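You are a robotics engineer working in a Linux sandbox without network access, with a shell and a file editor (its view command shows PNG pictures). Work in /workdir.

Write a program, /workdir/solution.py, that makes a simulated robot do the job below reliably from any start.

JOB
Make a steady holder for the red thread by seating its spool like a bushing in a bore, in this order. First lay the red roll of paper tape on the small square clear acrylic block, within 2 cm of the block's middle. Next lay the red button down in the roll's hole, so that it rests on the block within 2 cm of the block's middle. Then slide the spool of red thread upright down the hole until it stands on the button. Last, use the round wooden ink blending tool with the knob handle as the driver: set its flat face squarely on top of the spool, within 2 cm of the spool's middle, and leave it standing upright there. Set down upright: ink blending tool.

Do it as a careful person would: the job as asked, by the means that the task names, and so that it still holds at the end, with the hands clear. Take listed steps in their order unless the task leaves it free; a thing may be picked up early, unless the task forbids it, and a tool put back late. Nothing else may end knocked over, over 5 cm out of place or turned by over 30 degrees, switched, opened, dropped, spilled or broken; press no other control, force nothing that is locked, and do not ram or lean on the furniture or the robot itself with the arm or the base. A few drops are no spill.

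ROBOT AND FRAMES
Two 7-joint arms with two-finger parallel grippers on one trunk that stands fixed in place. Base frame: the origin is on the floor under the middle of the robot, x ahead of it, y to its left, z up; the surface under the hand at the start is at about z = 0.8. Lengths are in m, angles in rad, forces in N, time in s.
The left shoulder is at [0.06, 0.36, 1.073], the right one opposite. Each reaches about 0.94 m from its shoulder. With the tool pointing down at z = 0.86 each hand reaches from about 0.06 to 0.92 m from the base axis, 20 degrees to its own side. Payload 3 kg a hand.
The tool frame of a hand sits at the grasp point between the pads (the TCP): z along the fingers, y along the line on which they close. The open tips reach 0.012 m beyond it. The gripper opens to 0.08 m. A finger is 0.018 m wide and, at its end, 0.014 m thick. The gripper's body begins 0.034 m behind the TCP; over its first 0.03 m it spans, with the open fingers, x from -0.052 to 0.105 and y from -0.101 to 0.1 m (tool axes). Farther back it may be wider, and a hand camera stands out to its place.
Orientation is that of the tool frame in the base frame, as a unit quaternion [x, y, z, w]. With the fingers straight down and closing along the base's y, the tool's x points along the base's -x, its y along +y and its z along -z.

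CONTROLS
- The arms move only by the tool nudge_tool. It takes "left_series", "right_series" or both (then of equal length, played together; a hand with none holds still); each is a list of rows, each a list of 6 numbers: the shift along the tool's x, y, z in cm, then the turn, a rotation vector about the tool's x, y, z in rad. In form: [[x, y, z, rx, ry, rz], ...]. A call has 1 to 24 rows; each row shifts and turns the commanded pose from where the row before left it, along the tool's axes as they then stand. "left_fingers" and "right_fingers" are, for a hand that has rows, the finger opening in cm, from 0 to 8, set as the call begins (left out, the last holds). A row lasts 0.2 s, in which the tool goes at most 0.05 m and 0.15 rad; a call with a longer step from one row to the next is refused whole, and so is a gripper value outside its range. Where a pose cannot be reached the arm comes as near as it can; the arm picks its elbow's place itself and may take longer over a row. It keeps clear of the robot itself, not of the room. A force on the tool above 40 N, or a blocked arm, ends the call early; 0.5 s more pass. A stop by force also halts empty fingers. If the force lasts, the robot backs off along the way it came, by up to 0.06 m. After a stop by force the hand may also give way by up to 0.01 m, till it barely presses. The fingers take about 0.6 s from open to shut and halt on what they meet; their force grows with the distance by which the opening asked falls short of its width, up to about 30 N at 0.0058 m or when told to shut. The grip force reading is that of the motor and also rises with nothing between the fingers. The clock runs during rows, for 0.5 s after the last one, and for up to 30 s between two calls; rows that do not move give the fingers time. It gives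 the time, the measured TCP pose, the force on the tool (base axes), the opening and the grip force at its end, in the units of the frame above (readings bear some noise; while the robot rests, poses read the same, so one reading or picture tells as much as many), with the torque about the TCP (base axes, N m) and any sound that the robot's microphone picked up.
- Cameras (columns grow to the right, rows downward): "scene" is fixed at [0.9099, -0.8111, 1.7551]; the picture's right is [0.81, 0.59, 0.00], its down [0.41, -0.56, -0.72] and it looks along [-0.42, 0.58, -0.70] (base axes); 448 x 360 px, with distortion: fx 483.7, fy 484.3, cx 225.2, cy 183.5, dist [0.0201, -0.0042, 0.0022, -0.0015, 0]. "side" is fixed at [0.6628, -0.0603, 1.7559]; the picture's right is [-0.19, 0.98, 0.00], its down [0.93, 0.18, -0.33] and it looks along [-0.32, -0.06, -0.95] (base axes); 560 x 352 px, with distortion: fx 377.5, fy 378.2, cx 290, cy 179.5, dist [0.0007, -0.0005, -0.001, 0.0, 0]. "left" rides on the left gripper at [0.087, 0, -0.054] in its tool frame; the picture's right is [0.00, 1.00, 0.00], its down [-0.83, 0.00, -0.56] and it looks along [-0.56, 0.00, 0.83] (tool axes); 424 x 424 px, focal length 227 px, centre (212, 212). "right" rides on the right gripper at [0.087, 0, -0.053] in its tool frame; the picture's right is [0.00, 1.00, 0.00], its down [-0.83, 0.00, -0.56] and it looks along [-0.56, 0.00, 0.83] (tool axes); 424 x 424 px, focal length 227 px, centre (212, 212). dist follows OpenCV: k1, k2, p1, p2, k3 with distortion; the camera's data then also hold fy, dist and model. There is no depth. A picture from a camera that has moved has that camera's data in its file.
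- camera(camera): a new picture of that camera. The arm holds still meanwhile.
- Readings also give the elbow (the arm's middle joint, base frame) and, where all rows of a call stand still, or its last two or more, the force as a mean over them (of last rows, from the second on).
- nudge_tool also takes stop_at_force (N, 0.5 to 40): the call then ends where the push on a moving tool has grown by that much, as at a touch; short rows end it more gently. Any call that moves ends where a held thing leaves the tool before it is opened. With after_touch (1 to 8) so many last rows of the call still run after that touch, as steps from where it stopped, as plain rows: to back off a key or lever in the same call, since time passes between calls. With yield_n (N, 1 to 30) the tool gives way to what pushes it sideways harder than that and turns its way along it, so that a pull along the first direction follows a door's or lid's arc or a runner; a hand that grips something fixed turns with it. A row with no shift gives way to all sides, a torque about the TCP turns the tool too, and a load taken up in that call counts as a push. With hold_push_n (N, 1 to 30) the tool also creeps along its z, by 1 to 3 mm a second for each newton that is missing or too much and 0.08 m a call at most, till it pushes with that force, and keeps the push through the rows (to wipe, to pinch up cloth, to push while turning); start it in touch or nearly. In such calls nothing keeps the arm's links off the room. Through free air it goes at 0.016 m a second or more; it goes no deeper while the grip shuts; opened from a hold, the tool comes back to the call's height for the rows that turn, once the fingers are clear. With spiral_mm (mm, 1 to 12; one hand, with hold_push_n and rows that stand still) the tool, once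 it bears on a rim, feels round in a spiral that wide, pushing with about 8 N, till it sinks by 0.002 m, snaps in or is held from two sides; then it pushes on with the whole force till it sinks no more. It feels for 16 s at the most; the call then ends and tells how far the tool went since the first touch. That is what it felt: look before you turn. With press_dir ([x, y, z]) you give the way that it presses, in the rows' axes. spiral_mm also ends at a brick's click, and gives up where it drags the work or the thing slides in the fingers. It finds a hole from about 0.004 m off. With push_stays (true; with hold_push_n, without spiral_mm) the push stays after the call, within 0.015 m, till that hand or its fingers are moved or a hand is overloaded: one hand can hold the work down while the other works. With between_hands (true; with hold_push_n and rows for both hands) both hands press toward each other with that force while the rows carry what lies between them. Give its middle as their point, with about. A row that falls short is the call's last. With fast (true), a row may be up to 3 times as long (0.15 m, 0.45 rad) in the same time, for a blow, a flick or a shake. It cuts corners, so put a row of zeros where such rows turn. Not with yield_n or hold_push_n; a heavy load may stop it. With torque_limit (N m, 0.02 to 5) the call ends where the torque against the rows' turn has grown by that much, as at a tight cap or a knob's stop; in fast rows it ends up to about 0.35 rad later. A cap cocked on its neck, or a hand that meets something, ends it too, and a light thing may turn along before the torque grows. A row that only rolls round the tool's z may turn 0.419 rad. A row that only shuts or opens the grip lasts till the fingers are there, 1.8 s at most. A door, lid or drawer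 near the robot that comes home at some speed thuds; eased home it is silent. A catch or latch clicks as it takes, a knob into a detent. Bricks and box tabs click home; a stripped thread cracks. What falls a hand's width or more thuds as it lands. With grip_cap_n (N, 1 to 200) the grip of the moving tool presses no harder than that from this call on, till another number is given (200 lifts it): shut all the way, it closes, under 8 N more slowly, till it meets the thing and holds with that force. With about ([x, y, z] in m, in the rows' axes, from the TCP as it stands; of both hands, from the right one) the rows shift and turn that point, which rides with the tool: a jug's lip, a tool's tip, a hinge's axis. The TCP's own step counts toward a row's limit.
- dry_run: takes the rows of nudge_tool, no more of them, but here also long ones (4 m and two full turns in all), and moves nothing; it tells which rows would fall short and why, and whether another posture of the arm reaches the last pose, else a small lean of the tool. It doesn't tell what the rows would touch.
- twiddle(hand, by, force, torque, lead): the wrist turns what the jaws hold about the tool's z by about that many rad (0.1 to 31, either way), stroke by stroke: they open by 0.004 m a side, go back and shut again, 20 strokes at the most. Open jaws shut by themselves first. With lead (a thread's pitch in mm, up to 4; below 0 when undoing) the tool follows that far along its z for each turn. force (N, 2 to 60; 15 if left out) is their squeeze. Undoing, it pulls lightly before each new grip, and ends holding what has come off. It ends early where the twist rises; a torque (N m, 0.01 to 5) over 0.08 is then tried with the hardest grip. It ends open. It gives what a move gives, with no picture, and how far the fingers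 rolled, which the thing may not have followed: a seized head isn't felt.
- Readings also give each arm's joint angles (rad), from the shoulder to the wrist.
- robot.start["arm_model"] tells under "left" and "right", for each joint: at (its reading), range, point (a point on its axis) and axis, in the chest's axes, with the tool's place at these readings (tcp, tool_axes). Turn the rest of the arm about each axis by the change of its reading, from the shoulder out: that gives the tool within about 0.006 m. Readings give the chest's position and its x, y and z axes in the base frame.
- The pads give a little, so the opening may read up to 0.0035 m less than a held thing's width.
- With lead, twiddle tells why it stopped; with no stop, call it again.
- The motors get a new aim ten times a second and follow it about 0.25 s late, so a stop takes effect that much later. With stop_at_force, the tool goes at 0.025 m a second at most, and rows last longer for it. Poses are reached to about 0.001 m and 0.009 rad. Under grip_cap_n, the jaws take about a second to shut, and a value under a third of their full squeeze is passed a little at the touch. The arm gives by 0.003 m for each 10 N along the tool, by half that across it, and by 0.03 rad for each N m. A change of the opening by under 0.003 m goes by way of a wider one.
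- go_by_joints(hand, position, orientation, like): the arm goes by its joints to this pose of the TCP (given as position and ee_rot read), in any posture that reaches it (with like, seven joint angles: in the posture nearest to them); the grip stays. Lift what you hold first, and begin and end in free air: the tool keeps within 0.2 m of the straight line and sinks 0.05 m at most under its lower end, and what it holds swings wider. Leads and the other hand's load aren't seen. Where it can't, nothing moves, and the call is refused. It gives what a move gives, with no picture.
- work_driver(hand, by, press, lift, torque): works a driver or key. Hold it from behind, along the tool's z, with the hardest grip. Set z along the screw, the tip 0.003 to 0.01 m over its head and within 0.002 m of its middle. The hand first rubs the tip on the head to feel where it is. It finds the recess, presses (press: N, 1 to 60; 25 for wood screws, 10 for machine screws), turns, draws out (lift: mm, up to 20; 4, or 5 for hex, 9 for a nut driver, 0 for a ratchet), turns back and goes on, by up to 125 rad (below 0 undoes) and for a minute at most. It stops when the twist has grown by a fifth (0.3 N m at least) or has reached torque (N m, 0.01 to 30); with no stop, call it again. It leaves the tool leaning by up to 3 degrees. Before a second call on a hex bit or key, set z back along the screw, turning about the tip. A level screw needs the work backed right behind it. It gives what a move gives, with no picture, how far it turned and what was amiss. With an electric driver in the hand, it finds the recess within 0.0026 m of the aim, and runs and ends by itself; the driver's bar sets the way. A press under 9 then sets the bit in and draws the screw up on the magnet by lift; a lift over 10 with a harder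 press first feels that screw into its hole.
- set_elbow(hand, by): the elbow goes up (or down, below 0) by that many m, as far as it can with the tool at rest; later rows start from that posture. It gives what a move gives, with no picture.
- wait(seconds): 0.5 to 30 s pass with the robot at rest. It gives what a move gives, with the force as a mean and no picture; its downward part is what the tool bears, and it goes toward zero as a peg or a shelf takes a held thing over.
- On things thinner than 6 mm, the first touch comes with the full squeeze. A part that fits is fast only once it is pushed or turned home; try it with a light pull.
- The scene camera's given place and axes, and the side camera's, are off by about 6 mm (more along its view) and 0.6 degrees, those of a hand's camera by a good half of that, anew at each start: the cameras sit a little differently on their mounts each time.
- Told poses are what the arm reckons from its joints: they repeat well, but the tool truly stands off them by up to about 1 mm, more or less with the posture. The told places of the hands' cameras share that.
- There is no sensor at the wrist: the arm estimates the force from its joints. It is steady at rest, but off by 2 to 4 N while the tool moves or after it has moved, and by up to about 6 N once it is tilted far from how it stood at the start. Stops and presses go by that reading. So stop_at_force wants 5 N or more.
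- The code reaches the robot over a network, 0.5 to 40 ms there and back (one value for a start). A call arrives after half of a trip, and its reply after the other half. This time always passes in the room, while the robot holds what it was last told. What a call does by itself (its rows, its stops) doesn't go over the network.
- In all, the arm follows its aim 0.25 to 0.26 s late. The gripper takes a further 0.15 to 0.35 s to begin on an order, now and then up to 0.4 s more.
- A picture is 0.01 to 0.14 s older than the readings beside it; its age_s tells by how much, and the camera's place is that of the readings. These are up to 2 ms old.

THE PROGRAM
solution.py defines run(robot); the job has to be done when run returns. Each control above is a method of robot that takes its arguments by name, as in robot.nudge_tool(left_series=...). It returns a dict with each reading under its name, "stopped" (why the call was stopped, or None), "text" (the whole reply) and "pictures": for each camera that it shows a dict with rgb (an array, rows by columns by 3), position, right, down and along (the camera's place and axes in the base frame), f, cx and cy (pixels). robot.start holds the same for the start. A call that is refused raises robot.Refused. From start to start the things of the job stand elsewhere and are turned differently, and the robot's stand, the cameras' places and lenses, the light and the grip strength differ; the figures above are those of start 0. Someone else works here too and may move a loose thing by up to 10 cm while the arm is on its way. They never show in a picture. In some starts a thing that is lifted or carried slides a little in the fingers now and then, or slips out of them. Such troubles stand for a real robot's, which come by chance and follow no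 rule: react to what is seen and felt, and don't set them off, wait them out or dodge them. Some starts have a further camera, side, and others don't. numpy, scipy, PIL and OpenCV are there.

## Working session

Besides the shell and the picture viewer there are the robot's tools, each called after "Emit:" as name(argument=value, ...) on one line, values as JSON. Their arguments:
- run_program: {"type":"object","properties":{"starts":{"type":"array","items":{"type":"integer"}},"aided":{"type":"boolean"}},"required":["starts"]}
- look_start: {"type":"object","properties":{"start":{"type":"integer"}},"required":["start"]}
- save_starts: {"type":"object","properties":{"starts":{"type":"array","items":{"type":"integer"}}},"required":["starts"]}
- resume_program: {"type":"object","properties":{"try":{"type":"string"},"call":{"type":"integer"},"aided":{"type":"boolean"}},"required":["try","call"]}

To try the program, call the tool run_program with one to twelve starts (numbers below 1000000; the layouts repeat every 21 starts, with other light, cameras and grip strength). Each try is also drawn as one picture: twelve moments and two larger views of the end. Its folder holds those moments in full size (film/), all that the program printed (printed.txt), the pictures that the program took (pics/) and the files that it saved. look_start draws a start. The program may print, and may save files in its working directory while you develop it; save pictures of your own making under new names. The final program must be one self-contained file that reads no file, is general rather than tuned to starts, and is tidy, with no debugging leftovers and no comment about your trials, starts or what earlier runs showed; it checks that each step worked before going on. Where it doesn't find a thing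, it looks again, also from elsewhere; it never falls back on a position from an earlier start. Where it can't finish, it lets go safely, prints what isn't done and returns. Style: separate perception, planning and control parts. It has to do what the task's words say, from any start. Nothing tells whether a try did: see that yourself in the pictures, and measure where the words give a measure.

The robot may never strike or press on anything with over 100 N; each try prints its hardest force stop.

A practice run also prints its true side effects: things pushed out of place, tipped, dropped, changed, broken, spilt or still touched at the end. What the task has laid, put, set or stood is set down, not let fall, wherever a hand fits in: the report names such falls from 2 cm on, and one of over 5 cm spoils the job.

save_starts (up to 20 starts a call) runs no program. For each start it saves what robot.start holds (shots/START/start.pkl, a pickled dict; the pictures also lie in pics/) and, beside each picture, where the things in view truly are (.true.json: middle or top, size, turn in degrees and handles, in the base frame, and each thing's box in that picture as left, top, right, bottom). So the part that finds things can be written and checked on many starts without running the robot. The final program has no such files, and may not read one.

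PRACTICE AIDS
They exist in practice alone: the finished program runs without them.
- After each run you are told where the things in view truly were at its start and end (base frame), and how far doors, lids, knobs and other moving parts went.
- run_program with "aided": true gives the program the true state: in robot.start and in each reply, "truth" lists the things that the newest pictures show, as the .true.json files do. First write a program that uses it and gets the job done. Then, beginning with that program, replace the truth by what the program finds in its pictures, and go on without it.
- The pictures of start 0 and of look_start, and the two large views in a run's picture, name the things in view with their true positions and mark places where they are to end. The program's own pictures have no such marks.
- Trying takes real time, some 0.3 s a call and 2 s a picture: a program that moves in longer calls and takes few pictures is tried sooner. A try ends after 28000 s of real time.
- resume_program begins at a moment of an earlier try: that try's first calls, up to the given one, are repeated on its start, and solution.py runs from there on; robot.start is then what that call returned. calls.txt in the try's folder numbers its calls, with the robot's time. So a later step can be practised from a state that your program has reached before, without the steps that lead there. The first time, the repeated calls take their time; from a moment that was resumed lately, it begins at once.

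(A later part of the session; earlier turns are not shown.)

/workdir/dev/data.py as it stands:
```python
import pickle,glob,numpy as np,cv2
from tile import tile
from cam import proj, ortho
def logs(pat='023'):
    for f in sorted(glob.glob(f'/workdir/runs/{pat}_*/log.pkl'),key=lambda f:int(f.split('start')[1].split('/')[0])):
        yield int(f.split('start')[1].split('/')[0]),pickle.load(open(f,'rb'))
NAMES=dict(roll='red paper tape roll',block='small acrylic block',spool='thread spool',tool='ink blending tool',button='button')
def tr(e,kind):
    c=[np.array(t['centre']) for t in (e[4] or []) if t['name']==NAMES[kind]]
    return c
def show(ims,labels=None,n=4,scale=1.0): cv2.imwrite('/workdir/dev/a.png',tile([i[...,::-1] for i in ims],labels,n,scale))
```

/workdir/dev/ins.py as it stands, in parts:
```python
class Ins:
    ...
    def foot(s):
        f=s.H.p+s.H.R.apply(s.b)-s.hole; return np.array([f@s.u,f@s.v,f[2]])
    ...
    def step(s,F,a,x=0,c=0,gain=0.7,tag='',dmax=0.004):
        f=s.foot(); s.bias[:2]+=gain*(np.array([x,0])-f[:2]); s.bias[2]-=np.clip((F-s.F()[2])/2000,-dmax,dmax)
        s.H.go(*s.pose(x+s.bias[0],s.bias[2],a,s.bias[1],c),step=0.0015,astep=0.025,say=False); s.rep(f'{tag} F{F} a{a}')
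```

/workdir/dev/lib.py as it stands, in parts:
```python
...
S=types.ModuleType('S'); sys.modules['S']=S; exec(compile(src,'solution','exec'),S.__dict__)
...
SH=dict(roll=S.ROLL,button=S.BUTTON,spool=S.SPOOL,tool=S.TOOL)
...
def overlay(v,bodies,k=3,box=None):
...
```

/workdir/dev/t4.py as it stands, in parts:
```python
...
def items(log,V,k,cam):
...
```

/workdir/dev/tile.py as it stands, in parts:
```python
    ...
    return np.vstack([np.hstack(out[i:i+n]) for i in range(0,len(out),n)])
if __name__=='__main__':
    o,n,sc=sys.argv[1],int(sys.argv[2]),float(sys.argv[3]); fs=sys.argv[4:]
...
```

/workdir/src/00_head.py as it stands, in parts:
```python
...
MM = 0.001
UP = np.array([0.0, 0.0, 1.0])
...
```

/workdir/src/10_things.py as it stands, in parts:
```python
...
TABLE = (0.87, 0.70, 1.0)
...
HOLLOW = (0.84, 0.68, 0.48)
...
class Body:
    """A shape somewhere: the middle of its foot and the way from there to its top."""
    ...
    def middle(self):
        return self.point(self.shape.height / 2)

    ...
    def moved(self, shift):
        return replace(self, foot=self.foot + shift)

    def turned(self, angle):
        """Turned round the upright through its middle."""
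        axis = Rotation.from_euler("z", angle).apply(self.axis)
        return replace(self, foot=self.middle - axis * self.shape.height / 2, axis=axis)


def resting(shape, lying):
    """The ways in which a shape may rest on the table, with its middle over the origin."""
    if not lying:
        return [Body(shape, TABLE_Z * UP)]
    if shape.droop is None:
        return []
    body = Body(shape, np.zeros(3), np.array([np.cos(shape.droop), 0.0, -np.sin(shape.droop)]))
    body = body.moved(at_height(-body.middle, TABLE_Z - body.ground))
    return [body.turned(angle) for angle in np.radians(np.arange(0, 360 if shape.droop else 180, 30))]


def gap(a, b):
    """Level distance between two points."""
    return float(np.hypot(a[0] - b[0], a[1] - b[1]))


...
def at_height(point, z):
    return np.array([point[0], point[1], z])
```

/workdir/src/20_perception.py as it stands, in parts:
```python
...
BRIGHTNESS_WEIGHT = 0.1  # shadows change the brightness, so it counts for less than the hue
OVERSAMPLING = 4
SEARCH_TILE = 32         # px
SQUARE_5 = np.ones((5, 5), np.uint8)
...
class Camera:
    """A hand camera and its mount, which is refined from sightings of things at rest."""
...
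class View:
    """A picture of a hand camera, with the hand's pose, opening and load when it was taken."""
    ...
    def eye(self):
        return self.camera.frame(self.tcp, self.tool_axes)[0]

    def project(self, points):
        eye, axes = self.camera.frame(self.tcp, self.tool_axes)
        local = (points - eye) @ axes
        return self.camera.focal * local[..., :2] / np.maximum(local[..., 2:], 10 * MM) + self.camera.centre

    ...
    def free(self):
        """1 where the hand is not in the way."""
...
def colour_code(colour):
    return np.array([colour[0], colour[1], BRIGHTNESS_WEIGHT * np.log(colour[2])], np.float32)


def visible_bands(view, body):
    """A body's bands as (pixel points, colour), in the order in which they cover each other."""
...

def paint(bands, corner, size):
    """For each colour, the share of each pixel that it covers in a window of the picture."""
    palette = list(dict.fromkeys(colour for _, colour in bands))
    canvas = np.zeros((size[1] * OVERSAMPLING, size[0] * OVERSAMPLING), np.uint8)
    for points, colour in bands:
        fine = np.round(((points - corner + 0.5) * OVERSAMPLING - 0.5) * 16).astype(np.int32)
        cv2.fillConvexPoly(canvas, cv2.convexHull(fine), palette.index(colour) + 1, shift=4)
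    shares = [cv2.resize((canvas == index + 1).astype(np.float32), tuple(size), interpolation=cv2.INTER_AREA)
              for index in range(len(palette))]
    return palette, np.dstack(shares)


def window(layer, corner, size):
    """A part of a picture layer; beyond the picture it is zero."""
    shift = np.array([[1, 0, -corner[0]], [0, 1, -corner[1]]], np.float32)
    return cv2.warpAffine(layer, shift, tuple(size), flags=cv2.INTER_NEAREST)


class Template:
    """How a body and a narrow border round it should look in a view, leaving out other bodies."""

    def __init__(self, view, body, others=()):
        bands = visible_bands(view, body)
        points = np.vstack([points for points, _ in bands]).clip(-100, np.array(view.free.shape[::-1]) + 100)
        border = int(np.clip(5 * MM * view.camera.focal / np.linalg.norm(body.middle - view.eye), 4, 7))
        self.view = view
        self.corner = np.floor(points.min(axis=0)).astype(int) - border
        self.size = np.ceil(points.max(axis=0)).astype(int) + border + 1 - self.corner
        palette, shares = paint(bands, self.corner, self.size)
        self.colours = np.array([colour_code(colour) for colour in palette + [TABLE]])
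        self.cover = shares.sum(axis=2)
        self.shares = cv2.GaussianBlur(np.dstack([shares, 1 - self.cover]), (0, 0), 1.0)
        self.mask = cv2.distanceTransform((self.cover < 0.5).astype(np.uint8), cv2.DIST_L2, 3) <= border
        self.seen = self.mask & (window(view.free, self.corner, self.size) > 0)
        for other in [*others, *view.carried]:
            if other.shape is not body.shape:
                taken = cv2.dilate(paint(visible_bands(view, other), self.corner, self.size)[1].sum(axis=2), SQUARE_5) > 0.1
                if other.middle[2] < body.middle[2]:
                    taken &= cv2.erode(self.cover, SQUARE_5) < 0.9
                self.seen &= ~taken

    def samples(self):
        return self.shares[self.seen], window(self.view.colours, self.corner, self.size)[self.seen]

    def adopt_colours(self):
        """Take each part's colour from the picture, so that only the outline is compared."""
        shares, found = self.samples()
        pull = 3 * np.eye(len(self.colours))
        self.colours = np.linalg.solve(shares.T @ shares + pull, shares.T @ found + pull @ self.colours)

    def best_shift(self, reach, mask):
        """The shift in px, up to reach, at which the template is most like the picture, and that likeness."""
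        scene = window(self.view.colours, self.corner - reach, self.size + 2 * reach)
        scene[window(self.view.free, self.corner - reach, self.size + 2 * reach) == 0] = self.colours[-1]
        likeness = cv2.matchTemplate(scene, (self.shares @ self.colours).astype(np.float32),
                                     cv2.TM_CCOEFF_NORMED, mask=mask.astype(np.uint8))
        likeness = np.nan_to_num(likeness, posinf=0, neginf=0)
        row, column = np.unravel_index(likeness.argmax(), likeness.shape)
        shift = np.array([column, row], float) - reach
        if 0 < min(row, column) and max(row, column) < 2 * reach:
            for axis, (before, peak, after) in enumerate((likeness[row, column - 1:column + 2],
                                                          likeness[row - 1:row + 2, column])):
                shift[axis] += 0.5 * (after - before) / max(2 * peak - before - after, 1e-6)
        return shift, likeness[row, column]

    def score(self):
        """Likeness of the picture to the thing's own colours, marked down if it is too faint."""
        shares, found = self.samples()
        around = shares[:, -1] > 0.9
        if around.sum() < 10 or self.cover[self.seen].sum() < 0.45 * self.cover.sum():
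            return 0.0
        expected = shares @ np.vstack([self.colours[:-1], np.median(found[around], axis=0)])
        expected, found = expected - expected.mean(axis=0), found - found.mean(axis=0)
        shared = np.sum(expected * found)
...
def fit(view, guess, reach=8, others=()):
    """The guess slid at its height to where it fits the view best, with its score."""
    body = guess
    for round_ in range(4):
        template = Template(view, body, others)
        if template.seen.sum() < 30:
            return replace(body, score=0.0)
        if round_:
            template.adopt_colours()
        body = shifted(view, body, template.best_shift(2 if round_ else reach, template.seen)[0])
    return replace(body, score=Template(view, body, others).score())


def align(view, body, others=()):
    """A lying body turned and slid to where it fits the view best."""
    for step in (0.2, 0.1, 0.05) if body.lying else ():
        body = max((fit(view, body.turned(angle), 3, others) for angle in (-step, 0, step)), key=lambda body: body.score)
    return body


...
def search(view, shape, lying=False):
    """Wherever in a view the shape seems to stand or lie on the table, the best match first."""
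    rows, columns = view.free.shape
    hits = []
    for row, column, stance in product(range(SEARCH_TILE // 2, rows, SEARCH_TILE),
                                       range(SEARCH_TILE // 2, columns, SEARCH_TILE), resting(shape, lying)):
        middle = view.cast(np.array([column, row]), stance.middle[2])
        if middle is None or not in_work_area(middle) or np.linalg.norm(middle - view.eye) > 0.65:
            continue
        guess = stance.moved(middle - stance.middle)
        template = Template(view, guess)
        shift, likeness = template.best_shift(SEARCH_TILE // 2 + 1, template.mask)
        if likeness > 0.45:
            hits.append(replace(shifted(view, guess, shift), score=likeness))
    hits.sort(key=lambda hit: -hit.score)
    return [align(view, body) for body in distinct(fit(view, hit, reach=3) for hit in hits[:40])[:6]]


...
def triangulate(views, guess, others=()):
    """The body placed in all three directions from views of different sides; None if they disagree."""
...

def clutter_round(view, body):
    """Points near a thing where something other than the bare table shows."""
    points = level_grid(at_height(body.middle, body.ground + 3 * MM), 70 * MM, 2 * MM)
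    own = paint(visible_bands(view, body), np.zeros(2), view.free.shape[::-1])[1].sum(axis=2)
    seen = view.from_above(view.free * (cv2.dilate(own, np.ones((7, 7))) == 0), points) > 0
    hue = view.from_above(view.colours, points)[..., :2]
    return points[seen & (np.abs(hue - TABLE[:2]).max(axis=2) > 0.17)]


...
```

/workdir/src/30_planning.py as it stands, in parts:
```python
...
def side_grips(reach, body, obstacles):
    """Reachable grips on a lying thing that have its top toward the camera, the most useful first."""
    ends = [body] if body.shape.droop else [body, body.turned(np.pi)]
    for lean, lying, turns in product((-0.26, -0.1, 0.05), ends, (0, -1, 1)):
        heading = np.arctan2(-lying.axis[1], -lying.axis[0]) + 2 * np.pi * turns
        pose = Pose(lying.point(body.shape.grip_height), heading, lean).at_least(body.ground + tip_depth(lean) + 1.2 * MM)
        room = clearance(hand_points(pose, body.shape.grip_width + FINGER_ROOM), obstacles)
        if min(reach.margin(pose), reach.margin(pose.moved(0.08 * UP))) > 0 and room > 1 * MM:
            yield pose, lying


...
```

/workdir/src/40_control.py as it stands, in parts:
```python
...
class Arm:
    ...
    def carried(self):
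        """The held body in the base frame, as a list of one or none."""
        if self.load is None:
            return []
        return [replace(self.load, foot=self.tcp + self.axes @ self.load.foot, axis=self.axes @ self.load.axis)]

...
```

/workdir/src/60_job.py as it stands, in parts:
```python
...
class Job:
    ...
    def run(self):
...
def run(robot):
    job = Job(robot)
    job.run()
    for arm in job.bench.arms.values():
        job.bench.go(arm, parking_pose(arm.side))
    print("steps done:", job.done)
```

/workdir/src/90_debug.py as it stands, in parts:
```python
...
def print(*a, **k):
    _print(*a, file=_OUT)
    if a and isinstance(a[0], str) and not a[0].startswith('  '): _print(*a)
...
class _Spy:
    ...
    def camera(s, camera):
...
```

Emit:
run_program(starts=[3,0,2,7], aided=true)

```text
start 3: the program ran to its end; ended at 620 s after 384 calls; force stops 0; side effects: spool red is still touched; picture: runs/027_start3/film.png
truly, at the start (base frame, m): red paper tape roll middle [0.476, -0.167, 0.807], turned -82.0 degrees; small acrylic block middle [0.712, -0.008, 0.809], turned -75.0 degrees; button middle [0.416, -0.197, 0.802], turned 38.0 degrees; thread spool middle [0.588, 0.353, 0.821], turned -23.0 degrees; ink blending tool middle [0.462, 0.05, 0.832], turned -61.0 degrees; button middle [0.555, -0.2, 0.802], turned -90.0 degrees; medium silver snowflake middle [0.727, 0.003, 0.804], turned -88.0 degrees; large silver snowflake middle [0.784, -0.034, 0.804], turned -33.0 degrees; white card panel middle [0.768, -0.005, 0.804], turned -129.0 degrees; grid paper pad middle [0.774, -0.011, 0.802], turned -90.0 degrees; small silver snowflake middle [0.769, 0.033, 0.804], turned -67.0 degrees; aqua snowflake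 middle [0.882, -0.178, 0.817], turned -77.0 degrees; large acrylic block middle [0.655, 0.275, 0.806], turned -82.0 degrees; scratched cutting plate middle [0.901, -0.157, 0.814], turned -96.0 degrees; white background card middle [0.67, 0.4, 0.8], turned -94.0 degrees; silver sparkle pen middle [0.664, -0.368, 0.806], turned 95.0 degrees
truly, at the end (base frame, m): red paper tape roll middle [0.713, -0.009, 0.822], turned 120.0 degrees; small acrylic block middle [0.711, -0.007, 0.809], turned -75.0 degrees; button middle [0.712, -0.011, 0.816], turned -7.0 degrees; thread spool middle [0.33, 0.62, 1.098], turned -41.0 degrees; ink blending tool middle [0.462, 0.05, 0.832], turned -61.0 degrees; fine-tip glue bottle middle [0.555, -0.4, 0.812], turned -90.0 degrees; gold glitter card middle [0.645, -0.63, 0.8], turned -86.0 degrees
truly, parts that move: star punch button slides from 0 (shut) to 8 (open) mm: -0 at the start, -0 to -0 on the way, -0 at the end
Trying again: the tape roll slipped out of the fingers
Trying again: the thread spool slipped out of the fingers
Trying again: the tape roll is no longer in its place
Trying again: the tape roll is no longer in its place
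Trying again: the tape roll is no longer in its place
Trying again: the tape roll is no longer in its place
Trying again: the tape roll is no longer in its place
Trying again: the tape roll is no longer in its place
Trying again: the tape roll is no longer in its place
Trying again: the tape roll is no longer in its place
steps done: 2
cpu 104

start 0: the program ran to its end; ended at 648 s after 443 calls; force stops 0; side effects: spool red tipped; blender is still touched; picture: runs/027_start0/film.png
truly, at the start (base frame, m): red paper tape roll middle [0.353, -0.225, 0.807], turned -166.0 degrees; small acrylic block middle [0.662, -0.058, 0.809], turned -75.0 degrees; button middle [0.532, -0.38, 0.802], turned 92.0 degrees; thread spool middle [0.443, 0.155, 0.821], turned 37.0 degrees; ink blending tool middle [0.366, 0.137, 0.832], turned 111.0 degrees; large acrylic block middle [0.605, 0.225, 0.806], turned -82.0 degrees; cream note card middle [0.705, 0.225, 0.8], turned -87.0 degrees; white background card middle [0.62, 0.35, 0.8], turned -94.0 degrees; blue ink pad lid middle [0.805, 0.225, 0.812], turned -95.0 degrees; blue ink pad middle [0.805, 0.225, 0.807], turned -95.0 degrees; button middle [0.505, -0.25, 0.802], turned -90.0 degrees; noel stamp middle [0.785, 0.32, 0.813], turned -100.0 degrees; teal sparkle pen middle [0.577, -0.415, 0.806], turned 92.0 degrees; fine-tip glue bottle middle [0.505, -0.45, 0.812], turned -90.0 degrees; glue nozzle middle [0.545, -0.45, 0.812], turned -90.0 degrees; silver sparkle pen middle [0.614, -0.418, 0.806], turned 95.0 degrees
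truly, at the end (base frame, m): red paper tape roll middle [0.664, -0.058, 0.822], turned 130.0 degrees; small acrylic block middle [0.663, -0.058, 0.809], turned -75.0 degrees; button middle [0.663, -0.056, 0.816], turned -141.0 degrees; thread spool middle [0.721, 0.063, 0.818], turned -117.0 degrees; ink blending tool middle [0.33, -0.62, 1.097], turned 78.0 degrees; fine-tip glue bottle middle [0.505, -0.45, 0.812], turned -90.0 degrees; art brush middle [0.565, 0.57, 0.805], turned -88.0 degrees; glue nozzle middle [0.545, -0.45, 0.812], turned -90.0 degrees; medium snowflake die middle [0.595, -0.575, 0.8], turned -90.0 degrees; gold glitter card middle [0.595, -0.68, 0.8], turned -86.0 degrees; die press crank middle [0.697, -0.695, 0.926], turned to 0.0 degrees (shut 0.0, open 1440.0); teal pen cap middle [0.579, -0.47, 0.806], turned 92.0 degrees; red square card middle [0.595, -0.785, 0.8], turned -93.0 degrees
truly, parts that move: die press crank turns from 0 (shut) to 1440 (open) degrees: 0 at the start, 0 to 0 on the way, 0 at the end
Trying again: the spool is not in the middle of the roll's hole
Trying again: the spool is not in the middle of the roll's hole
Trying again: the thread spool is no longer in its place
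Trying again: the thread spool is no longer in its place
Trying again: the thread spool is no longer in its place
Trying again: the thread spool is no longer in its place
Trying again: the thread spool is no longer in its place
Trying again: the thread spool is no longer in its place
Trying again: the thread spool is no longer in its place
Trying again: the thread spool is no longer in its place
steps done: 3
cpu 59

start 2: the program ran to its end; ended at 569 s after 399 calls; force stops 0; side effects: none; picture: runs/027_start2/film.png
truly, at the start (base frame, m): red paper tape roll middle [0.4, -0.046, 0.807], turned 141.0 degrees; small acrylic block middle [0.712, -0.108, 0.809], turned -75.0 degrees; button middle [0.516, -0.231, 0.802], turned 168.0 degrees; thread spool middle [0.578, 0.019, 0.821], turned -139.0 degrees; ink blending tool middle [0.464, 0.059, 0.832], turned -160.0 degrees; button middle [0.555, -0.3, 0.802], turned -90.0 degrees; large acrylic block middle [0.655, 0.175, 0.806], turned -82.0 degrees; teal sparkle pen middle [0.627, -0.465, 0.806], turned 92.0 degrees; fine-tip glue bottle middle [0.555, -0.5, 0.812], turned -90.0 degrees; glue nozzle middle [0.595, -0.5, 0.812], turned -90.0 degrees; white background card middle [0.67, 0.3, 0.8], turned -94.0 degrees; silver sparkle pen middle [0.664, -0.468, 0.806], turned 95.0 degrees; cream note card middle [0.755, 0.175, 0.8], turned -87.0 degrees; gold sparkle pen middle [0.701, -0.472, 0.806], turned 98.0 degrees; teal pen cap middle [0.629, -0.52, 0.806], turned 92.0 degrees; wax picker middle [0.735, -0.447, 0.804], turned -3.0 degrees
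truly, at the end (base frame, m): red paper tape roll middle [0.716, -0.105, 0.822], turned -147.0 degrees; small acrylic block middle [0.718, -0.105, 0.809], turned -74.0 degrees; button middle [0.718, -0.103, 0.816], turned -96.0 degrees; thread spool middle [0.716, -0.105, 0.85], turned -43.0 degrees; ink blending tool middle [0.464, 0.059, 0.832], turned -160.0 degrees; fine-tip glue bottle middle [0.555, -0.5, 0.812], turned -90.0 degrees; glue nozzle middle [0.595, -0.5, 0.812], turned -90.0 degrees; art brush middle [0.615, 0.52, 0.805], turned -88.0 degrees; teal pen cap middle [0.629, -0.52, 0.806], turned 92.0 degrees; medium snowflake die middle [0.645, -0.625, 0.8], turned -90.0 degrees
truly, parts that move: star punch button slides from 0 (shut) to 8 (open) mm: -0 at the start, -0 to -0 on the way, -0 at the end
Trying again: the spool is not in the middle of the roll's hole
Trying again: the spool is not in the middle of the roll's hole
Trying again: the spool is not in the middle of the roll's hole
Trying again: the spool is not in the middle of the roll's hole
Trying again: the spool is not in the middle of the roll's hole
Trying again: the spool is not in the middle of the roll's hole
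Trying again: the spool is not in the middle of the roll's hole
Trying again: the spool is not in the middle of the roll's hole
Trying again: the spool is not in the middle of the roll's hole
Trying again: the spool is not in the middle of the roll's hole
steps done: 2
cpu 59

start 7: the program ran to its end; ended at 2341 s after 743 calls; force stops 0; side effects: none; picture: runs/027_start7/film.png
truly, at the start (base frame, m): red paper tape roll middle [0.598, 0.025, 0.807], turned 89.0 degrees; small acrylic block middle [0.862, 0.042, 0.809], turned -75.0 degrees; button middle [0.57, -0.231, 0.802], turned 48.0 degrees; thread spool middle [0.627, 0.212, 0.821], turned -163.0 degrees; ink blending tool middle [0.536, 0.088, 0.832], turned -68.0 degrees; button middle [0.705, -0.15, 0.802], turned -90.0 degrees; fine-tip glue bottle middle [0.705, -0.35, 0.812], turned -90.0 degrees; glue nozzle middle [0.745, -0.35, 0.812], turned -90.0 degrees; teal sparkle pen middle [0.777, -0.315, 0.806], turned 92.0 degrees; silver sparkle pen middle [0.814, -0.318, 0.806], turned 95.0 degrees; teal pen cap middle [0.779, -0.37, 0.806], turned 92.0 degrees; gold sparkle pen middle [0.851, -0.322, 0.806], turned 98.0 degrees; silver pen cap middle [0.819, -0.374, 0.806], turned 95.0 degrees; wax picker middle [0.885, -0.297, 0.804], turned -3.0 degrees; large acrylic block middle [0.805, 0.325, 0.806], turned -82.0 degrees; gold pen cap middle [0.858, -0.377, 0.806], turned 98.0 degrees
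truly, at the end (base frame, m): red paper tape roll middle [0.865, 0.04, 0.822], turned -81.0 degrees; small acrylic block middle [0.863, 0.042, 0.809], turned -75.0 degrees; button middle [0.865, 0.04, 0.816], turned -103.0 degrees; thread spool middle [0.865, 0.04, 0.85], turned 10.0 degrees; ink blending tool middle [0.536, 0.088, 0.832], turned -68.0 degrees
Trying again: the thread spool does not stand where it was set
Trying again: the thread spool could not be picked up
Trying again: the thread spool could not be picked up
Trying again: the thread spool could not be picked up
Trying again: the thread spool could not be picked up
Trying again: the thread spool could not be picked up
Trying again: the thread spool could not be picked up
Trying again: the thread spool could not be picked up
Trying again: the thread spool could not be picked up
Trying again: the thread spool could not be picked up
steps done: 2
cpu 2550
```

```bash
cd /workdir && cat > dev/brief.sh <<'E'
#!/bin/bash
# brief.sh run [from pattern] [n]
grep -v '^    [0-9]' /workdir/runs/$1/debug.txt | grep -v -E '> (whereabouts|fetch|measure|bring|let_go|release|search_blocks|camcal|calibrate|survey|inspect|leads_in|lose|recover|put_back|plan_transfer|rank_blocks)' | cut -c1-170 | awk -v p="${2:-.}" '$0~p{f=1} f' | head -${3:-60}
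E
chmod +x dev/brief.sh; dev/brief.sh 027_start3 find_block 75
```

```text
  > find_block [712.2, -9.2, 812.0] 
  > recognise tape roll[478.0, -171.0, 800.0]s0.82 
  > recognise tape roll[480.6, -167.9, 800.0]s0.96 
  > recognise tape roll[480.2, -165.4, 800.0]s0.94 
  > recognise tape roll[477.4, -162.5, 800.0]s0.94 
  > recognise tape roll[473.7, -163.5, 800.0]s0.90 
  > recognise tape roll[471.9, -168.1, 800.0]s0.91 
  > triangulate tape roll[475.9, -166.7, 800.1]s0.93 
  > grasp True 
  !! lay_roll the tape roll slipped out of the fingers
Trying again: the tape roll slipped out of the fingers
      TRUE roll [ 0.596 -0.117  0.809] 5
  > find_block [713.4, -9.9, 812.0] 
  > rank [tape roll[595.1, -118.4, 800.0]s0.77] 
  > triangulate tape roll[595.5, -117.2, 801.9]s0.86 
  > grasp True 
      TRUE roll [ 0.683 -0.061  0.838] 5
  HAND tape roll true-believed (tool mm) [-0.4 -0.3 -0.4] tilt 5
  > set_down tape roll[712.4, -10.5, 812.0]s1.00 
  > lay_roll None 
      TRUE roll [ 0.713 -0.009  0.822] 0
      TRUE block [ 0.711 -0.007  0.809] 0
  > triangulate tape roll[712.5, -9.5, 813.3]s0.90 
  > check_roll None 
  > triangulate red button[416.2, -196.6, 799.8]s0.89 
  > grasp True 
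      TRUE btn [ 0.683 -0.061  0.833] 0
  HAND red button true-believed (tool mm) [-0.3  0.2 -0.9] tilt 0
  > aim_at tape roll[712.9, -10.0, 813.3]s0.81 
  > lay_button None 
      TRUE btn [ 0.712 -0.011  0.816] 0
  > button_in_hole True 
  > check_button None 
  > triangulate thread spool[588.1, 352.8, 797.7]s0.97 
  > grasp True 
  !! aim_at the thread spool slipped out of the fingers
  !! seat_spool the thread spool slipped out of the fingers
Trying again: the thread spool slipped out of the fingers
      TRUE spool [0.677 0.22  0.821] 0
  > rank [thread spool[675.9, 220.0, 800.0]s0.76, thread spool[676.8, 0.4, 827.9]ax[0.963, 0.27, 0.0]s0.66, thread spool[701.8, 30.0, 829.0]s0.63, thread spool[686.7, 19.
  > triangulate thread spool[676.6, 220.2, 799.3]s0.92 
  > grasp True 
      TRUE spool [ 0.682 -0.062  0.852] 0
  HAND thread spool true-believed (tool mm) [-0.3  0.1 -0.8] tilt 0
      TRUE spool [ 0.682 -0.062  0.887] 0
  HAND thread spool true-believed (tool mm) [-0.5  0.1 -0.1] tilt 0
      TRUE spool [ 0.682 -0.063  0.922] 0
  HAND thread spool true-believed (tool mm) [-0.8  0.4 -0.2] tilt 0
  !! aim_at the tape roll is no longer in its place
  !! seat_spool the tape roll is no longer in its place
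Trying again: the tape roll is no longer in its place
  > set_down thread spool[676.6, 220.5, 799.3]s1.00 
      TRUE spool [0.677 0.22  0.821] 0
  > triangulate thread spool[676.5, 220.8, 798.5]s0.92 
  > grasp True 
      TRUE spool [ 0.683 -0.063  0.849] 0
  HAND thread spool true-believed (tool mm) [-0.7  0.3  1.5] tilt 0
      TRUE spool [ 0.683 -0.063  0.884] 0
  HAND thread spool true-believed (tool mm) [-0.4  0.7  0.6] tilt 0
      TRUE spool [ 0.683 -0.063  0.919] 0
  HAND thread spool true-believed (tool mm) [-0.9  0.5  1.1] tilt 0
  !! aim_at the tape roll is no longer in its place
  !! seat_spool the tape roll is no longer in its place
Trying again: the tape roll is no longer in its place
  > set_down thread spool[677.1, 220.5, 798.5]s1.00 
      TRUE spool [0.677 0.22  0.821] 0
  > triangulate thread spool[677.1, 220.2, 798.5]s0.92 
  > grasp True 
      TRUE spool [ 0.683 -0.063  0.85 ] 0
  HAND thread spool true-believed (tool mm) [-0.1  0.1  1.5] tilt 0
      TRUE spool [ 0.683 -0.063  0.885] 0
  HAND thread spool true-believed (tool mm) [-0.3  0.   1.6] tilt 0
      TRUE spool [ 0.683 -0.063  0.92 ] 0
  HAND thread spool true-believed (tool mm) [-0.3 -0.1  1.9] tilt 0
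  !! aim_at the tape roll is no longer in its place
```

```bash
cd /workdir && dev/brief.sh 027_start0 check_button 60; echo; dev/brief.sh 027_start2 check_button 30; echo; dev/brief.sh 027_start7 check_button 30
```

```text
  > check_button None 
  > triangulate thread spool[443.6, 155.0, 799.1]s0.97 
  > grasp True 
      TRUE spool [ 0.636 -0.003  0.853] 0
  HAND thread spool true-believed (tool mm) [-0.2  0.4 -0.7] tilt 0
  > aim_at tape roll[662.7, -56.9, 814.2]s0.80 
  > set_down thread spool[662.5, -56.6, 829.2]s1.00 
  > seat_spool None 
      TRUE roll [ 0.663 -0.057  0.822] 0
      TRUE spool [ 0.664 -0.058  0.85 ] 7
  > triangulate thread spool[663.6, -58.3, 826.4]s0.92 
  > triangulate None 
  !! check_spool the spool is not in the middle of the roll's hole
Trying again: the spool is not in the middle of the roll's hole
  > triangulate thread spool[664.3, -57.6, 826.8]s0.91 
  > grasp True 
      TRUE roll [ 0.663 -0.056  0.822] 0
      TRUE spool [ 0.635 -0.006  0.853] 6
  HAND thread spool true-believed (tool mm) [ 0.7  2.4 -1.6] tilt 6
  > aim_at tape roll[662.4, -55.2, 814.2]s0.81 
  > set_down thread spool[663.2, -54.8, 829.2]s1.00 
  > seat_spool None 
      TRUE roll [ 0.662 -0.056  0.822] 0
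      TRUE block [ 0.663 -0.058  0.809] 0
      TRUE spool [ 0.664 -0.055  0.85 ] 9
  > triangulate thread spool[664.7, -54.8, 827.7]s0.86 
  > triangulate None 
  !! check_spool the spool is not in the middle of the roll's hole
Trying again: the spool is not in the middle of the roll's hole
  > triangulate thread spool[665.2, -55.6, 830.7]s0.91 
  > grasp True 
      TRUE roll [ 0.663 -0.057  0.822] 0
      TRUE spool [ 0.637 -0.004  0.849] 9
  HAND thread spool true-believed (tool mm) [1.1 0.1 1.5] tilt 9
  > aim_at tape roll[663.0, -56.9, 814.2]s0.81 
  > set_down thread spool[662.8, -56.8, 829.2]s1.00 
  > seat_spool None 
      TRUE roll [ 0.664 -0.058  0.822] 0
      TRUE spool [ 0.645 -0.011  0.825] 180
  > triangulate None 
  > triangulate None 
  > triangulate thread spool[663.7, -57.2, 847.0]s0.75 
  > triangulate tape roll[663.8, -57.3, 814.0]s0.89 
  > check_spool None 
  > triangulate blending tool[366.7, 136.6, 800.8]s0.85 
  > grasp True 
      TRUE spool [ 0.665 -0.024  0.827] 128
      TRUE tool [ 0.637 -0.005  0.86 ] 1
  HAND blending tool true-believed (tool mm) [-0.2  0.4  1.1] tilt 1
      TRUE spool [0.711 0.044 0.818] 90
      TRUE tool [ 0.637 -0.005  0.896] 1
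  HAND blending tool true-believed (tool mm) [-0.6  0.2  0.4] tilt 1
      TRUE spool [0.721 0.063 0.818] 90
      TRUE tool [ 0.636 -0.005  0.931] 1
  HAND blending tool true-believed (tool mm) [-0.   0.6  0.4] tilt 1
  !! aim_at the thread spool is no longer in its place
  !! stand_tool the thread spool is no longer in its place
Trying again: the thread spool is no longer in its place
  > set_down blending tool[366.6, 136.9, 800.8]s1.00 
      TRUE tool [0.366 0.136 0.832] 0

  > check_button None 
  > triangulate thread spool[578.3, 18.4, 798.5]s0.96 
  > grasp True 
      TRUE spool [ 0.693 -0.051  0.853] 0
  HAND thread spool true-believed (tool mm) [-0.7 -0.2 -1.8] tilt 0
  > aim_at tape roll[713.5, -107.6, 813.6]s0.78 
  > set_down thread spool[714.0, -107.6, 828.6]s1.00 
  > seat_spool None 
      TRUE roll [ 0.714 -0.107  0.822] 0
      TRUE block [ 0.713 -0.108  0.809] 0
      TRUE spool [ 0.714 -0.107  0.85 ] 1
  > triangulate thread spool[714.1, -107.8, 826.9]s0.98 
  > triangulate None 
  !! check_spool the spool is not in the middle of the roll's hole
Trying again: the spool is not in the middle of the roll's hole
  > triangulate thread spool[714.1, -107.3, 826.6]s0.98 
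  > grasp True 
      TRUE spool [ 0.693 -0.052  0.853] 1
  HAND thread spool true-believed (tool mm) [ 0.   0.6 -1.8] tilt 1
  > aim_at tape roll[714.1, -106.9, 813.6]s0.77 
  > set_down thread spool[714.2, -107.0, 828.6]s1.00 
  > seat_spool None 
      TRUE block [ 0.714 -0.107  0.809] 0
      TRUE btn [ 0.714 -0.106  0.816] 0
      TRUE spool [ 0.714 -0.107  0.85 ] 1
  > triangulate thread spool[714.2, -107.8, 827.0]s0.98 
  > triangulate None 
  !! check_spool the spool is not in the middle of the roll's hole
Trying again: the spool is not in the middle of the roll's hole
  > triangulate thread spool[714.0, -107.2, 826.7]s0.98 

  > check_button None 
  > triangulate thread spool[627.2, 211.6, 798.4]s0.98 
  > grasp True 
      TRUE spool [0.81  0.062 0.854] 0
  HAND thread spool true-believed (tool mm) [ 0.4  0.2 -1.5] tilt 0
  > aim_at tape roll[865.4, 40.1, 814.0]s0.75 
  > set_down thread spool[865.7, 39.5, 829.0]s1.00 
  > seat_spool None 
      TRUE block [0.863 0.042 0.809] 0
      TRUE spool [0.865 0.04  0.85 ] 2
  !! inspect the thread spool does not stand where it was set
  !! check_spool the thread spool does not stand where it was set
Trying again: the thread spool does not stand where it was set
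  > rank [thread spool[864.1, 40.5, 807.0]s0.67] 
  > triangulate None 
  > triangulate None 
  > triangulate None 
  > rank [] 
  > rank [thread spool[870.0, 49.2, 814.0]s0.73, thread spool[854.0, 38.2, 829.0]s0.71, thread spool[880.6, 31.8, 814.0]s0.69, thread spool[898.4, 40.0, 820.9]ax[-0.543, 
  > rank [] 
  > plan_righting [None, None] 
  > rank [thread spool[869.1, 48.4, 814.0]s0.73, thread spool[853.0, 37.9, 829.0]s0.71, thread spool[879.8, 31.7, 814.0]s0.69, thread spool[893.4, 35.0, 820.9]ax[-0.318, 
  > plan_righting [None, None] 
  > plan_righting [None, None] 
  > rank [thread spool[864.7, 41.3, 829.0]s0.71, thread spool[878.2, 33.2, 814.0]s0.70, thread spool[897.2, 37.1, 820.9]ax[-0.411, 0.912, 0.0]s0.67, thread spool[887.5, 8
  > plan_righting [None, None] 
  > plan_righting [None, None] 
  > rank [thread spool[871.5, 37.2, 829.0]s0.71, thread spool[853.3, 38.0, 829.0]s0.71, thread spool[876.1, 54.6, 807.0]s0.66, thread spool[890.8, 7.9, 827.9]ax[0.199, 0.
  > rank [thread spool[848.3, 29.2, 800.0]s0.52] 
  > plan_righting [None, None] 
```

```bash
cd /workdir/dev && cat >> lib.py <<'E'
BYNAME={s.name:s for s in vars(S).values() if isinstance(s,S.Shape)}
def load(run):
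    """(tag, view, things, truth) with the calibration of that moment"""
    import copy
    log=pickle.load(open(glob.glob(f'/workdir/runs/{run}*/log.pkl')[0],'rb')); out=[]
    for e in log:
        c=e[1]; p=np.array(e[3][c+'_position']); R=Rot.from_quat(e[3][c+'_ee_rot']).as_matrix()
        cam=S.Camera(e[2],p,R); cam.error=e[5]['error'][c]; cam.calibrated=e[5]['cal'][c]
        mk=lambda x:S.Body(BYNAME[x[0]],x[1],x[2],x[3])
        v=S.View(e[2]['rgb'],cam,p,R,e[3][c+'_width'],[mk(x) for x in e[5]['carried'][c]])
        out.append((e[0],v,{x[0]:mk(x) for x in e[5]['things']},e[4]))
    return out
def true(truth,kind,near=None):
    c=[t for t in truth or [] if t['name']==NAMES[kind]]
    if near is not None: c.sort(key=lambda t:S.gap(t['centre'],near))
    return (np.array(c[0]['centre']),c[0]['tilt']) if c else (None,None)
def around(v,p,h=70,k=3,bodies=()):
    c=np.round(v.project(p)).astype(int).clip(h,424-h)
    return overlay(v,bodies,k,(c[0]-h,c[1]-h,c[0]+h,c[1]+h))
E
python3 - <<'E'
from lib import *
ims=[];lab=[]
for run in('027_start3','027_start2','027_start0','027_start7'):
    L=load(run); n=0
    for i,(tag,v,th,tr_) in enumerate(L):
        if 'tape roll' in th and (('aim_at' in tag and v.carried and v.carried[0].shape is S.SPOOL and n==0) or ('inspect' in tag and 0<n<4)):
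            n+=1; r=th['tape roll']; ims.append(around(v,r.top,70,2)); lab.append(f'{run[4:]} {i} {tag}')
        elif 'aim_at' in tag and run.endswith('3') and 0<n<4 and v.carried[0].shape is S.SPOOL:
            n+=1; r=th['tape roll']; ims.append(around(v,r.top,70,2)); lab.append(f'{run[4:]} {i} {tag}')
show(ims,lab,4)
E
```

```text
(no output)
```

View /workdir/dev/a.png

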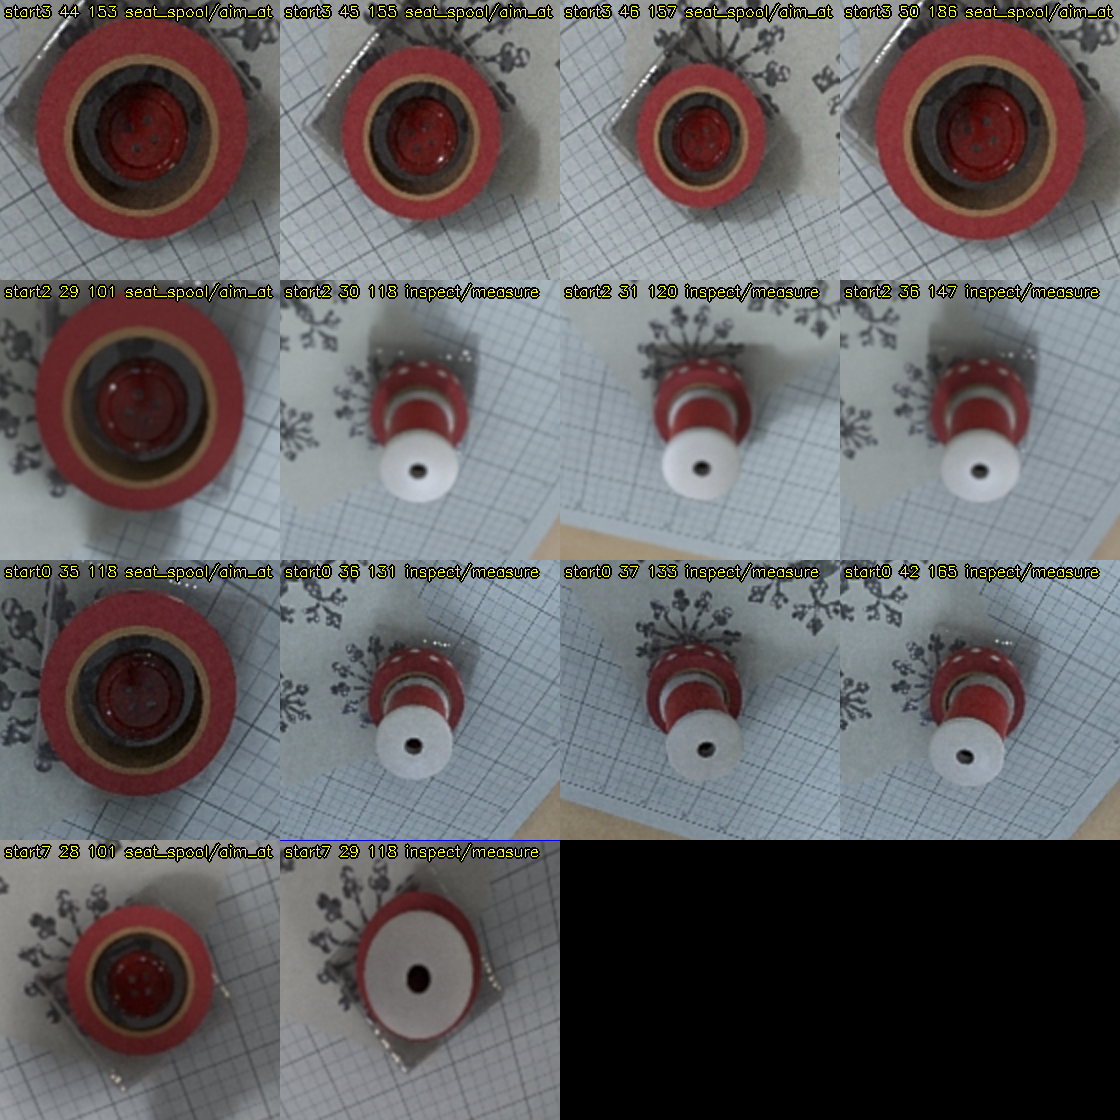

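```bash
cd /workdir && python3 - <<'E'
def sub(f,a,b):
    s=open(f).read(); assert s.count(a)==1,(f,a,s.count(a)); open(f,'w').write(s.replace(a,b))
def between(f,a,b,new):
    s=open(f).read(); i=s.index(a); j=s.index(b,i) if b else len(s); open(f,'w').write(s[:i]+new+s[j:])
f='src/20_perception.py'
between(f,'def paint(','def window(','''def paint(bands, corner, size):
    """For each colour, the share of each pixel that it covers in a window of the picture."""
    palette = sorted({colour for _, colour in bands})
    canvas = np.zeros((size[1] * OVERSAMPLING, size[0] * OVERSAMPLING), np.uint8)
    for points, colour in bands:
        fine = np.round(((points - corner + 0.5) * OVERSAMPLING - 0.5) * 16).astype(np.int32)
        cv2.fillConvexPoly(canvas, cv2.convexHull(fine), palette.index(colour) + 1, shift=4)
    shares = [cv2.resize((canvas == index + 1).astype(np.float32), tuple(size), interpolation=cv2.INTER_AREA)
              for index in range(len(palette))]
    return palette, np.dstack(shares)


''')
between(f,'class Template:','    def best_shift','''class Template:
    """How a stack of bodies, the lowest first, and a narrow border round it should look in a view.

    Pixels that the hand or other bodies take up are left out.
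    """

    def __init__(self, view, stack, others=()):
        self.view = view
        points = np.vstack([points for body in stack for points, _ in visible_bands(view, body)])
        points = points.clip(-100, np.array(view.free.shape[::-1]) + 100)
        border = int(np.clip(5 * MM * view.camera.focal / np.linalg.norm(stack[-1].middle - view.eye), 4, 7))
        self.corner = np.floor(points.min(axis=0)).astype(int) - border
        self.size = np.ceil(points.max(axis=0)).astype(int) + border + 1 - self.corner
        palette, shares = self.draw(stack)
        self.colours = np.array([colour_code(colour) for colour in palette + [TABLE]])
        self.cover = shares.sum(axis=2)
        self.mask = cv2.distanceTransform((self.cover < 0.5).astype(np.uint8), cv2.DIST_L2, 3) <= border
        self.seen = self.mask & (window(view.free, self.corner, self.size) > 0)
        solid = shares[..., [colour != HOLLOW for colour in palette]].sum(axis=2)
        for other in [*others, *view.carried]:
            if all(other.shape is not body.shape for body in stack):
                taken = cv2.dilate(paint(visible_bands(view, other), self.corner, self.size)[1].sum(axis=2), SQUARE_5) > 0.1
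                if other.middle[2] < stack[0].middle[2]:
                    taken &= cv2.erode(solid, SQUARE_5) < 0.9
                self.seen &= ~taken

    def draw(self, stack):
        palette, shares = paint([band for body in stack for band in visible_bands(self.view, body)], self.corner, self.size)
        self.shares = cv2.GaussianBlur(np.dstack([shares, 1 - shares.sum(axis=2)]), (0, 0), 1.0)
        return palette, shares

    def samples(self):
        return self.shares[self.seen], window(self.view.colours, self.corner, self.size)[self.seen]

    def adopt_colours(self):
        """Take each part's colour from the picture, so that only the outline is compared."""
        shares, found = self.samples()
        pull = 3 * np.eye(len(self.colours))
        self.colours = np.linalg.solve(shares.T @ shares + pull, shares.T @ found + pull @ self.colours)

    def misfit(self, stack):
        """What is left of the picture when the best colouring of a slightly moved stack is taken from it."""
        self.draw(stack)
        shares, found = self.samples()
        colours = np.linalg.solve(shares.T @ shares + 0.1 * np.eye(shares.shape[1]), shares.T @ found)
        return ((shares @ colours - found) * MISFIT_WEIGHTS).ravel()

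''')
s=open(f).read()
s=s.replace('Template(view, body, others)','Template(view, [body], others)').replace('Template(view, guess)','Template(view, [guess])')
s=s.replace('OVERSAMPLING = 4\n','MISFIT_WEIGHTS = np.array([1.0, 1.0, 2.0])\nOVERSAMPLING = 4\n')
s=s.replace('''def clutter_round(''','''def polish(views, stack, freedoms, others=()):
    """A stack of bodies moved by least squares to where its drawing matches the views best.

    Each freedom names a body by its index, and a shift and a turn of one small step.
    """
    def nudged(amounts):
        bodies = list(stack)
        for amount, (index, shift, turn) in zip(amounts, freedoms):
            bodies[index] = bodies[index].moved(amount * shift).turned(amount * turn)
        return bodies

    def misfit(amounts):
        return np.concatenate([template.misfit(nudged(amounts)) for template in templates])

    amounts = np.zeros(len(freedoms))
    for _ in range(12):
        templates = [Template(view, nudged(amounts), others) for view in views]
        slopes = np.column_stack([misfit(amounts + step) - misfit(amounts - step) for step in np.eye(len(amounts))]) / 2
        left = misfit(amounts)
        weights = (1 + (left / 0.1) ** 2) ** -0.5
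        change = np.linalg.lstsq(slopes * weights[:, None], -left * weights, rcond=None)[0].clip(-5, 5)
        amounts += 1.4 * change
        if np.abs(change).max() < 0.1:
            break
    return nudged(amounts)


def slides(index, directions):
    return [(index, 0.3 * MM * direction, np.zeros(3)) for direction in directions]


def tilts(index, axes):
    return [(index, np.zeros(3), 0.015 * axis) for axis in axes]


def clutter_round(''')
s=s.replace('body.turned(angle), 3, others)','body.turned(angle * UP), 3, others)')
open(f,'w').write(s)
f='src/10_things.py'
between(f,'    def turned(','def resting','''    def turned(self, turn):
        """Turned round its middle by a rotation vector."""
        axis = Rotation.from_rotvec(turn).apply(self.axis)
        return replace(self, foot=self.middle - axis * self.shape.height / 2, axis=axis)


''')
sub(f,'body.turned(angle) for','body.turned(angle * UP) for')
sub('src/30_planning.py','body.turned(np.pi)','body.turned(np.pi * UP)')
E
cd dev && cat > t7.py <<'E'
from lib import *
import time
I=np.eye(3)
def pairs(runs,key='fetch/measure'):
    for run in runs:
        L=load(run)
        for i in range(len(L)-1):
            if key in L[i][0] and key in L[i+1][0] and key not in L[i-1][0]: yield run,i,[L[i][1],L[i+1][1]],L[i][2],L[i][3]
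def subject(vs,th):
    return min(th.values(),key=lambda b:S.gap(b.foot,vs[0].tcp)+S.gap(b.foot,vs[1].tcp))
KIND={v.name:k for k,v in SH.items()}
if __name__=='__main__':
  for run in ('027_start3','027_start2','027_start0'):
    n=0
    for run,i,vs,th,tr_ in pairs([run]):
        b=subject(vs,th); others=[x for x in th.values() if x is not b]
        c,t=true(tr_,KIND[b.shape.name],b.foot)
        if c is None or b.foot[2]>0.81: continue
        n+=1
        if n>7: break
        g=S.triangulate(vs,b,others)
        if g is None: continue
        t0=time.time(); p=S.polish(vs,[g],S.slides(0,I)+(S.tilts(0,I[:2]) if b.shape.droop is not None else []),others)[0]
        print(run,i,b.shape.name,t,'tri',(g.middle-S.at_height(c,.8+b.shape.height/2))*1000,'pol',(p.middle-S.at_height(c,.8+b.shape.height/2))*1000,np.degrees(p.axis[:2]),round(time.time()-t0,1))
E
python3 t7.py
```

```text
027_start3 15 tape roll 0 tri [ 0.01 -0.4   0.68] pol [-0.01 -0.36  0.75] [0. 0.] 0.0
027_start3 24 tape roll 5 tri [-0.65 -0.75  2.33] pol [-0.62 -0.69  2.44] [0. 0.] 0.0
027_start3 30 red button 0 tri [ 0.11 -0.09  0.26] pol [ 0.04 -0.52  0.21] [0. 0.] 0.0
027_start3 35 thread spool 0 tri [-0.05 -0.32 -0.85] pol [-0.17 -0.31 -0.5 ] [-0.11  0.18] 0.1
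027_start3 41 thread spool 0 tri [-0.42 -0.13 -0.11] pol [-0.44 -0.19 -0.03] [-0.23 -0.18] 0.1
027_start3 47 thread spool 0 tri [-0.49  0.49 -0.32] pol [-0.55  0.36 -0.28] [-0.36 -0.34] 0.1
027_start3 53 thread spool 0 tri [ 0.01 -0.11 -0.25] pol [-0.07 -0.29 -0.25] [-0.26 -0.24] 0.1
027_start2 15 tape roll 0 tri [ 1.09 -0.69 -0.43] pol [ 1.08 -0.73 -0.34] [0. 0.] 0.0
027_start2 21 red button 0 tri [ 1.32 -0.79 -1.32] pol [ 1.63 -0.44 -1.37] [0. 0.] 0.0
027_start2 26 thread spool 0 tri [ 1.37 -1.04 -2.77] pol [ 1.45 -1.05 -2.56] [0.39 0.44] 0.1
027_start0 15 tape roll 0 tri [-1.28 -0.18  0.88] pol [-1.33 -0.22  0.79] [0. 0.] 0.1
027_start0 27 red button 0 tri [0.61 0.23 1.26] pol [0.89 0.52 0.97] [0. 0.] 0.1
027_start0 32 thread spool 0 tri [-0.86  2.24 -1.32] pol [-0.85  2.09 -0.45] [ 0.51 -0.16] 0.1
027_start0 51 blending tool 0 tri [1.42 1.06 1.6 ] pol [1.44 0.58 1.87] [ 0.42 -0.2 ] 0.0
027_start0 57 blending tool 0 tri [0.69 2.03 1.  ] pol [0.74 1.56 1.01] [ 0.52 -0.4 ] 0.1
027_start0 63 blending tool 0 tri [1.68 0.87 1.62] pol [1.83 0.37 1.12] [ 0.92 -0.37] 0.1
027_start0 69 blending tool 0 tri [1.65 1.08 1.6 ] pol [1.92 0.53 0.8 ] [0.88 0.08] 0.2
```

```bash
cd /workdir/dev && python3 - <<'E'
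from lib import *
np.set_printoptions(precision=4)
log=pickle.load(open('/workdir/runs/027_start2/log.pkl','rb'))
L=load('027_start2')
for i in (1,3,9,15,16,21,26,27):
    v=L[i][1]; e=log[i]; c=e[1]
    print(i,c,v.camera.told_place*1000,Rot.from_matrix(v.camera.told_axes).as_rotvec(),e[3][c+'_ee_rot'],e[2]['position'],e[2]['along'],v.camera.error*1000)
E
grep -n "triangulate" /workdir/runs/027_start2/debug.txt | head -4; grep -n camcal /workdir/runs/027_start2/debug.txt; ls /workdir/shots/2/pics/; cat /workdir/shots/2/pics/000_right.json
```

```text
1 right [ 86.25    -0.5    -54.0044] [-0.4682 -0.4666  1.5209] [0.0, 0.997, 0.0, -0.075] [ 0.2827 -0.2005  1.1463] [ 0.4318  0.0006 -0.902 ] [0. 0. 0. 0. 0. 0.]
3 right [ 85.4228  -0.3805 -53.2642] [-0.468  -0.4683  1.52  ] [0.0, 0.997, 0.001, -0.078] [ 0.4443 -0.2006  1.1459] [ 0.4273  0.0014 -0.9041] [0. 0. 0. 0. 0. 0.]
9 right [ 87.0457   0.9404 -53.1836] [-0.468  -0.4669  1.5203] [0.955, 0.298, 0.001, 0.001] [0.5131 0.031  0.9526] [-0.4598 -0.3211 -0.8279] [0. 0. 0. 0. 0. 0.]
15 right [ 85.9764  -0.8491 -53.8405] [-0.4673 -0.468   1.5203] [-0.364, 0.931, 0.0, -0.001] [ 0.3373 -0.1049  0.9531] [ 0.4119  0.3802 -0.8281] [-3.7985  2.2078  1.8017  0.8231  4.9426  1.0602]
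16 right [ 87.2697  -0.5522 -53.7255] [-0.4674 -0.468   1.5196] [0.901, -0.433, 0.0, 0.001] [ 0.4546 -0.1137  0.9529] [-0.3518  0.4378 -0.8275] [-3.7985  2.2078  1.8017  0.8231  4.9426  1.0602]
21 right [ 85.7797  -0.4335 -53.6535] [-0.4672 -0.4684  1.5186] [-0.131, 0.991, 0.001, -0.001] [ 0.4309 -0.2554  0.9437] [ 0.5414  0.1472 -0.8279] [-3.7985  2.2078  1.8017  0.8231  4.9426  1.0602]
26 right [ 87.2265  -0.8673 -53.0696] [-0.4687 -0.4688  1.519 ] [0.825, -0.566, 0.003, 0.001] [ 0.6061 -0.061   0.9809] [-0.1998  0.5215 -0.8296] [-3.7985  2.2078  1.8017  0.8231  4.9426  1.0602]
27 right [ 87.4241   0.6457 -53.5752] [-0.4683 -0.4673  1.52  ] [0.989, 0.15, 0.0, -0.001] [0.6584 0.045  0.9809] [-0.5371 -0.1656 -0.827 ] [-3.7985  2.2078  1.8017  0.8231  4.9426  1.0602]
71:  > triangulate tape roll[400.2, -46.4, 800.3]s0.89 
113:  > triangulate tape roll[713.9, -107.8, 813.6]s0.90 
123:  > triangulate red button[516.4, -231.5, 799.9]s0.93 
162:  > triangulate thread spool[578.3, 18.4, 798.5]s0.96 
62:  > camcal True [-3.8  2.2  1.9  0.9  4.9  1. ]
63:  > camcal True [-3.8  2.2  1.8  0.8  4.9  1.1]
000_left.json
000_left.png
000_left.true.json
000_right.json
000_right.png
000_right.true.json
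000_scene.json
000_scene.png
000_scene.true.json
000_side.json
000_side.png
000_side.true.json
{"position": [0.4319, -0.3074, 1.1693], "right": [0.0018, 1.0, 0.0003], "down": [0.8262, -0.0017, 0.5634], "along": [0.5634, -0.0008, -0.8263], "f": 227.1, "cx": 212.0, "cy": 212.0, "age_s": 0.028}
```

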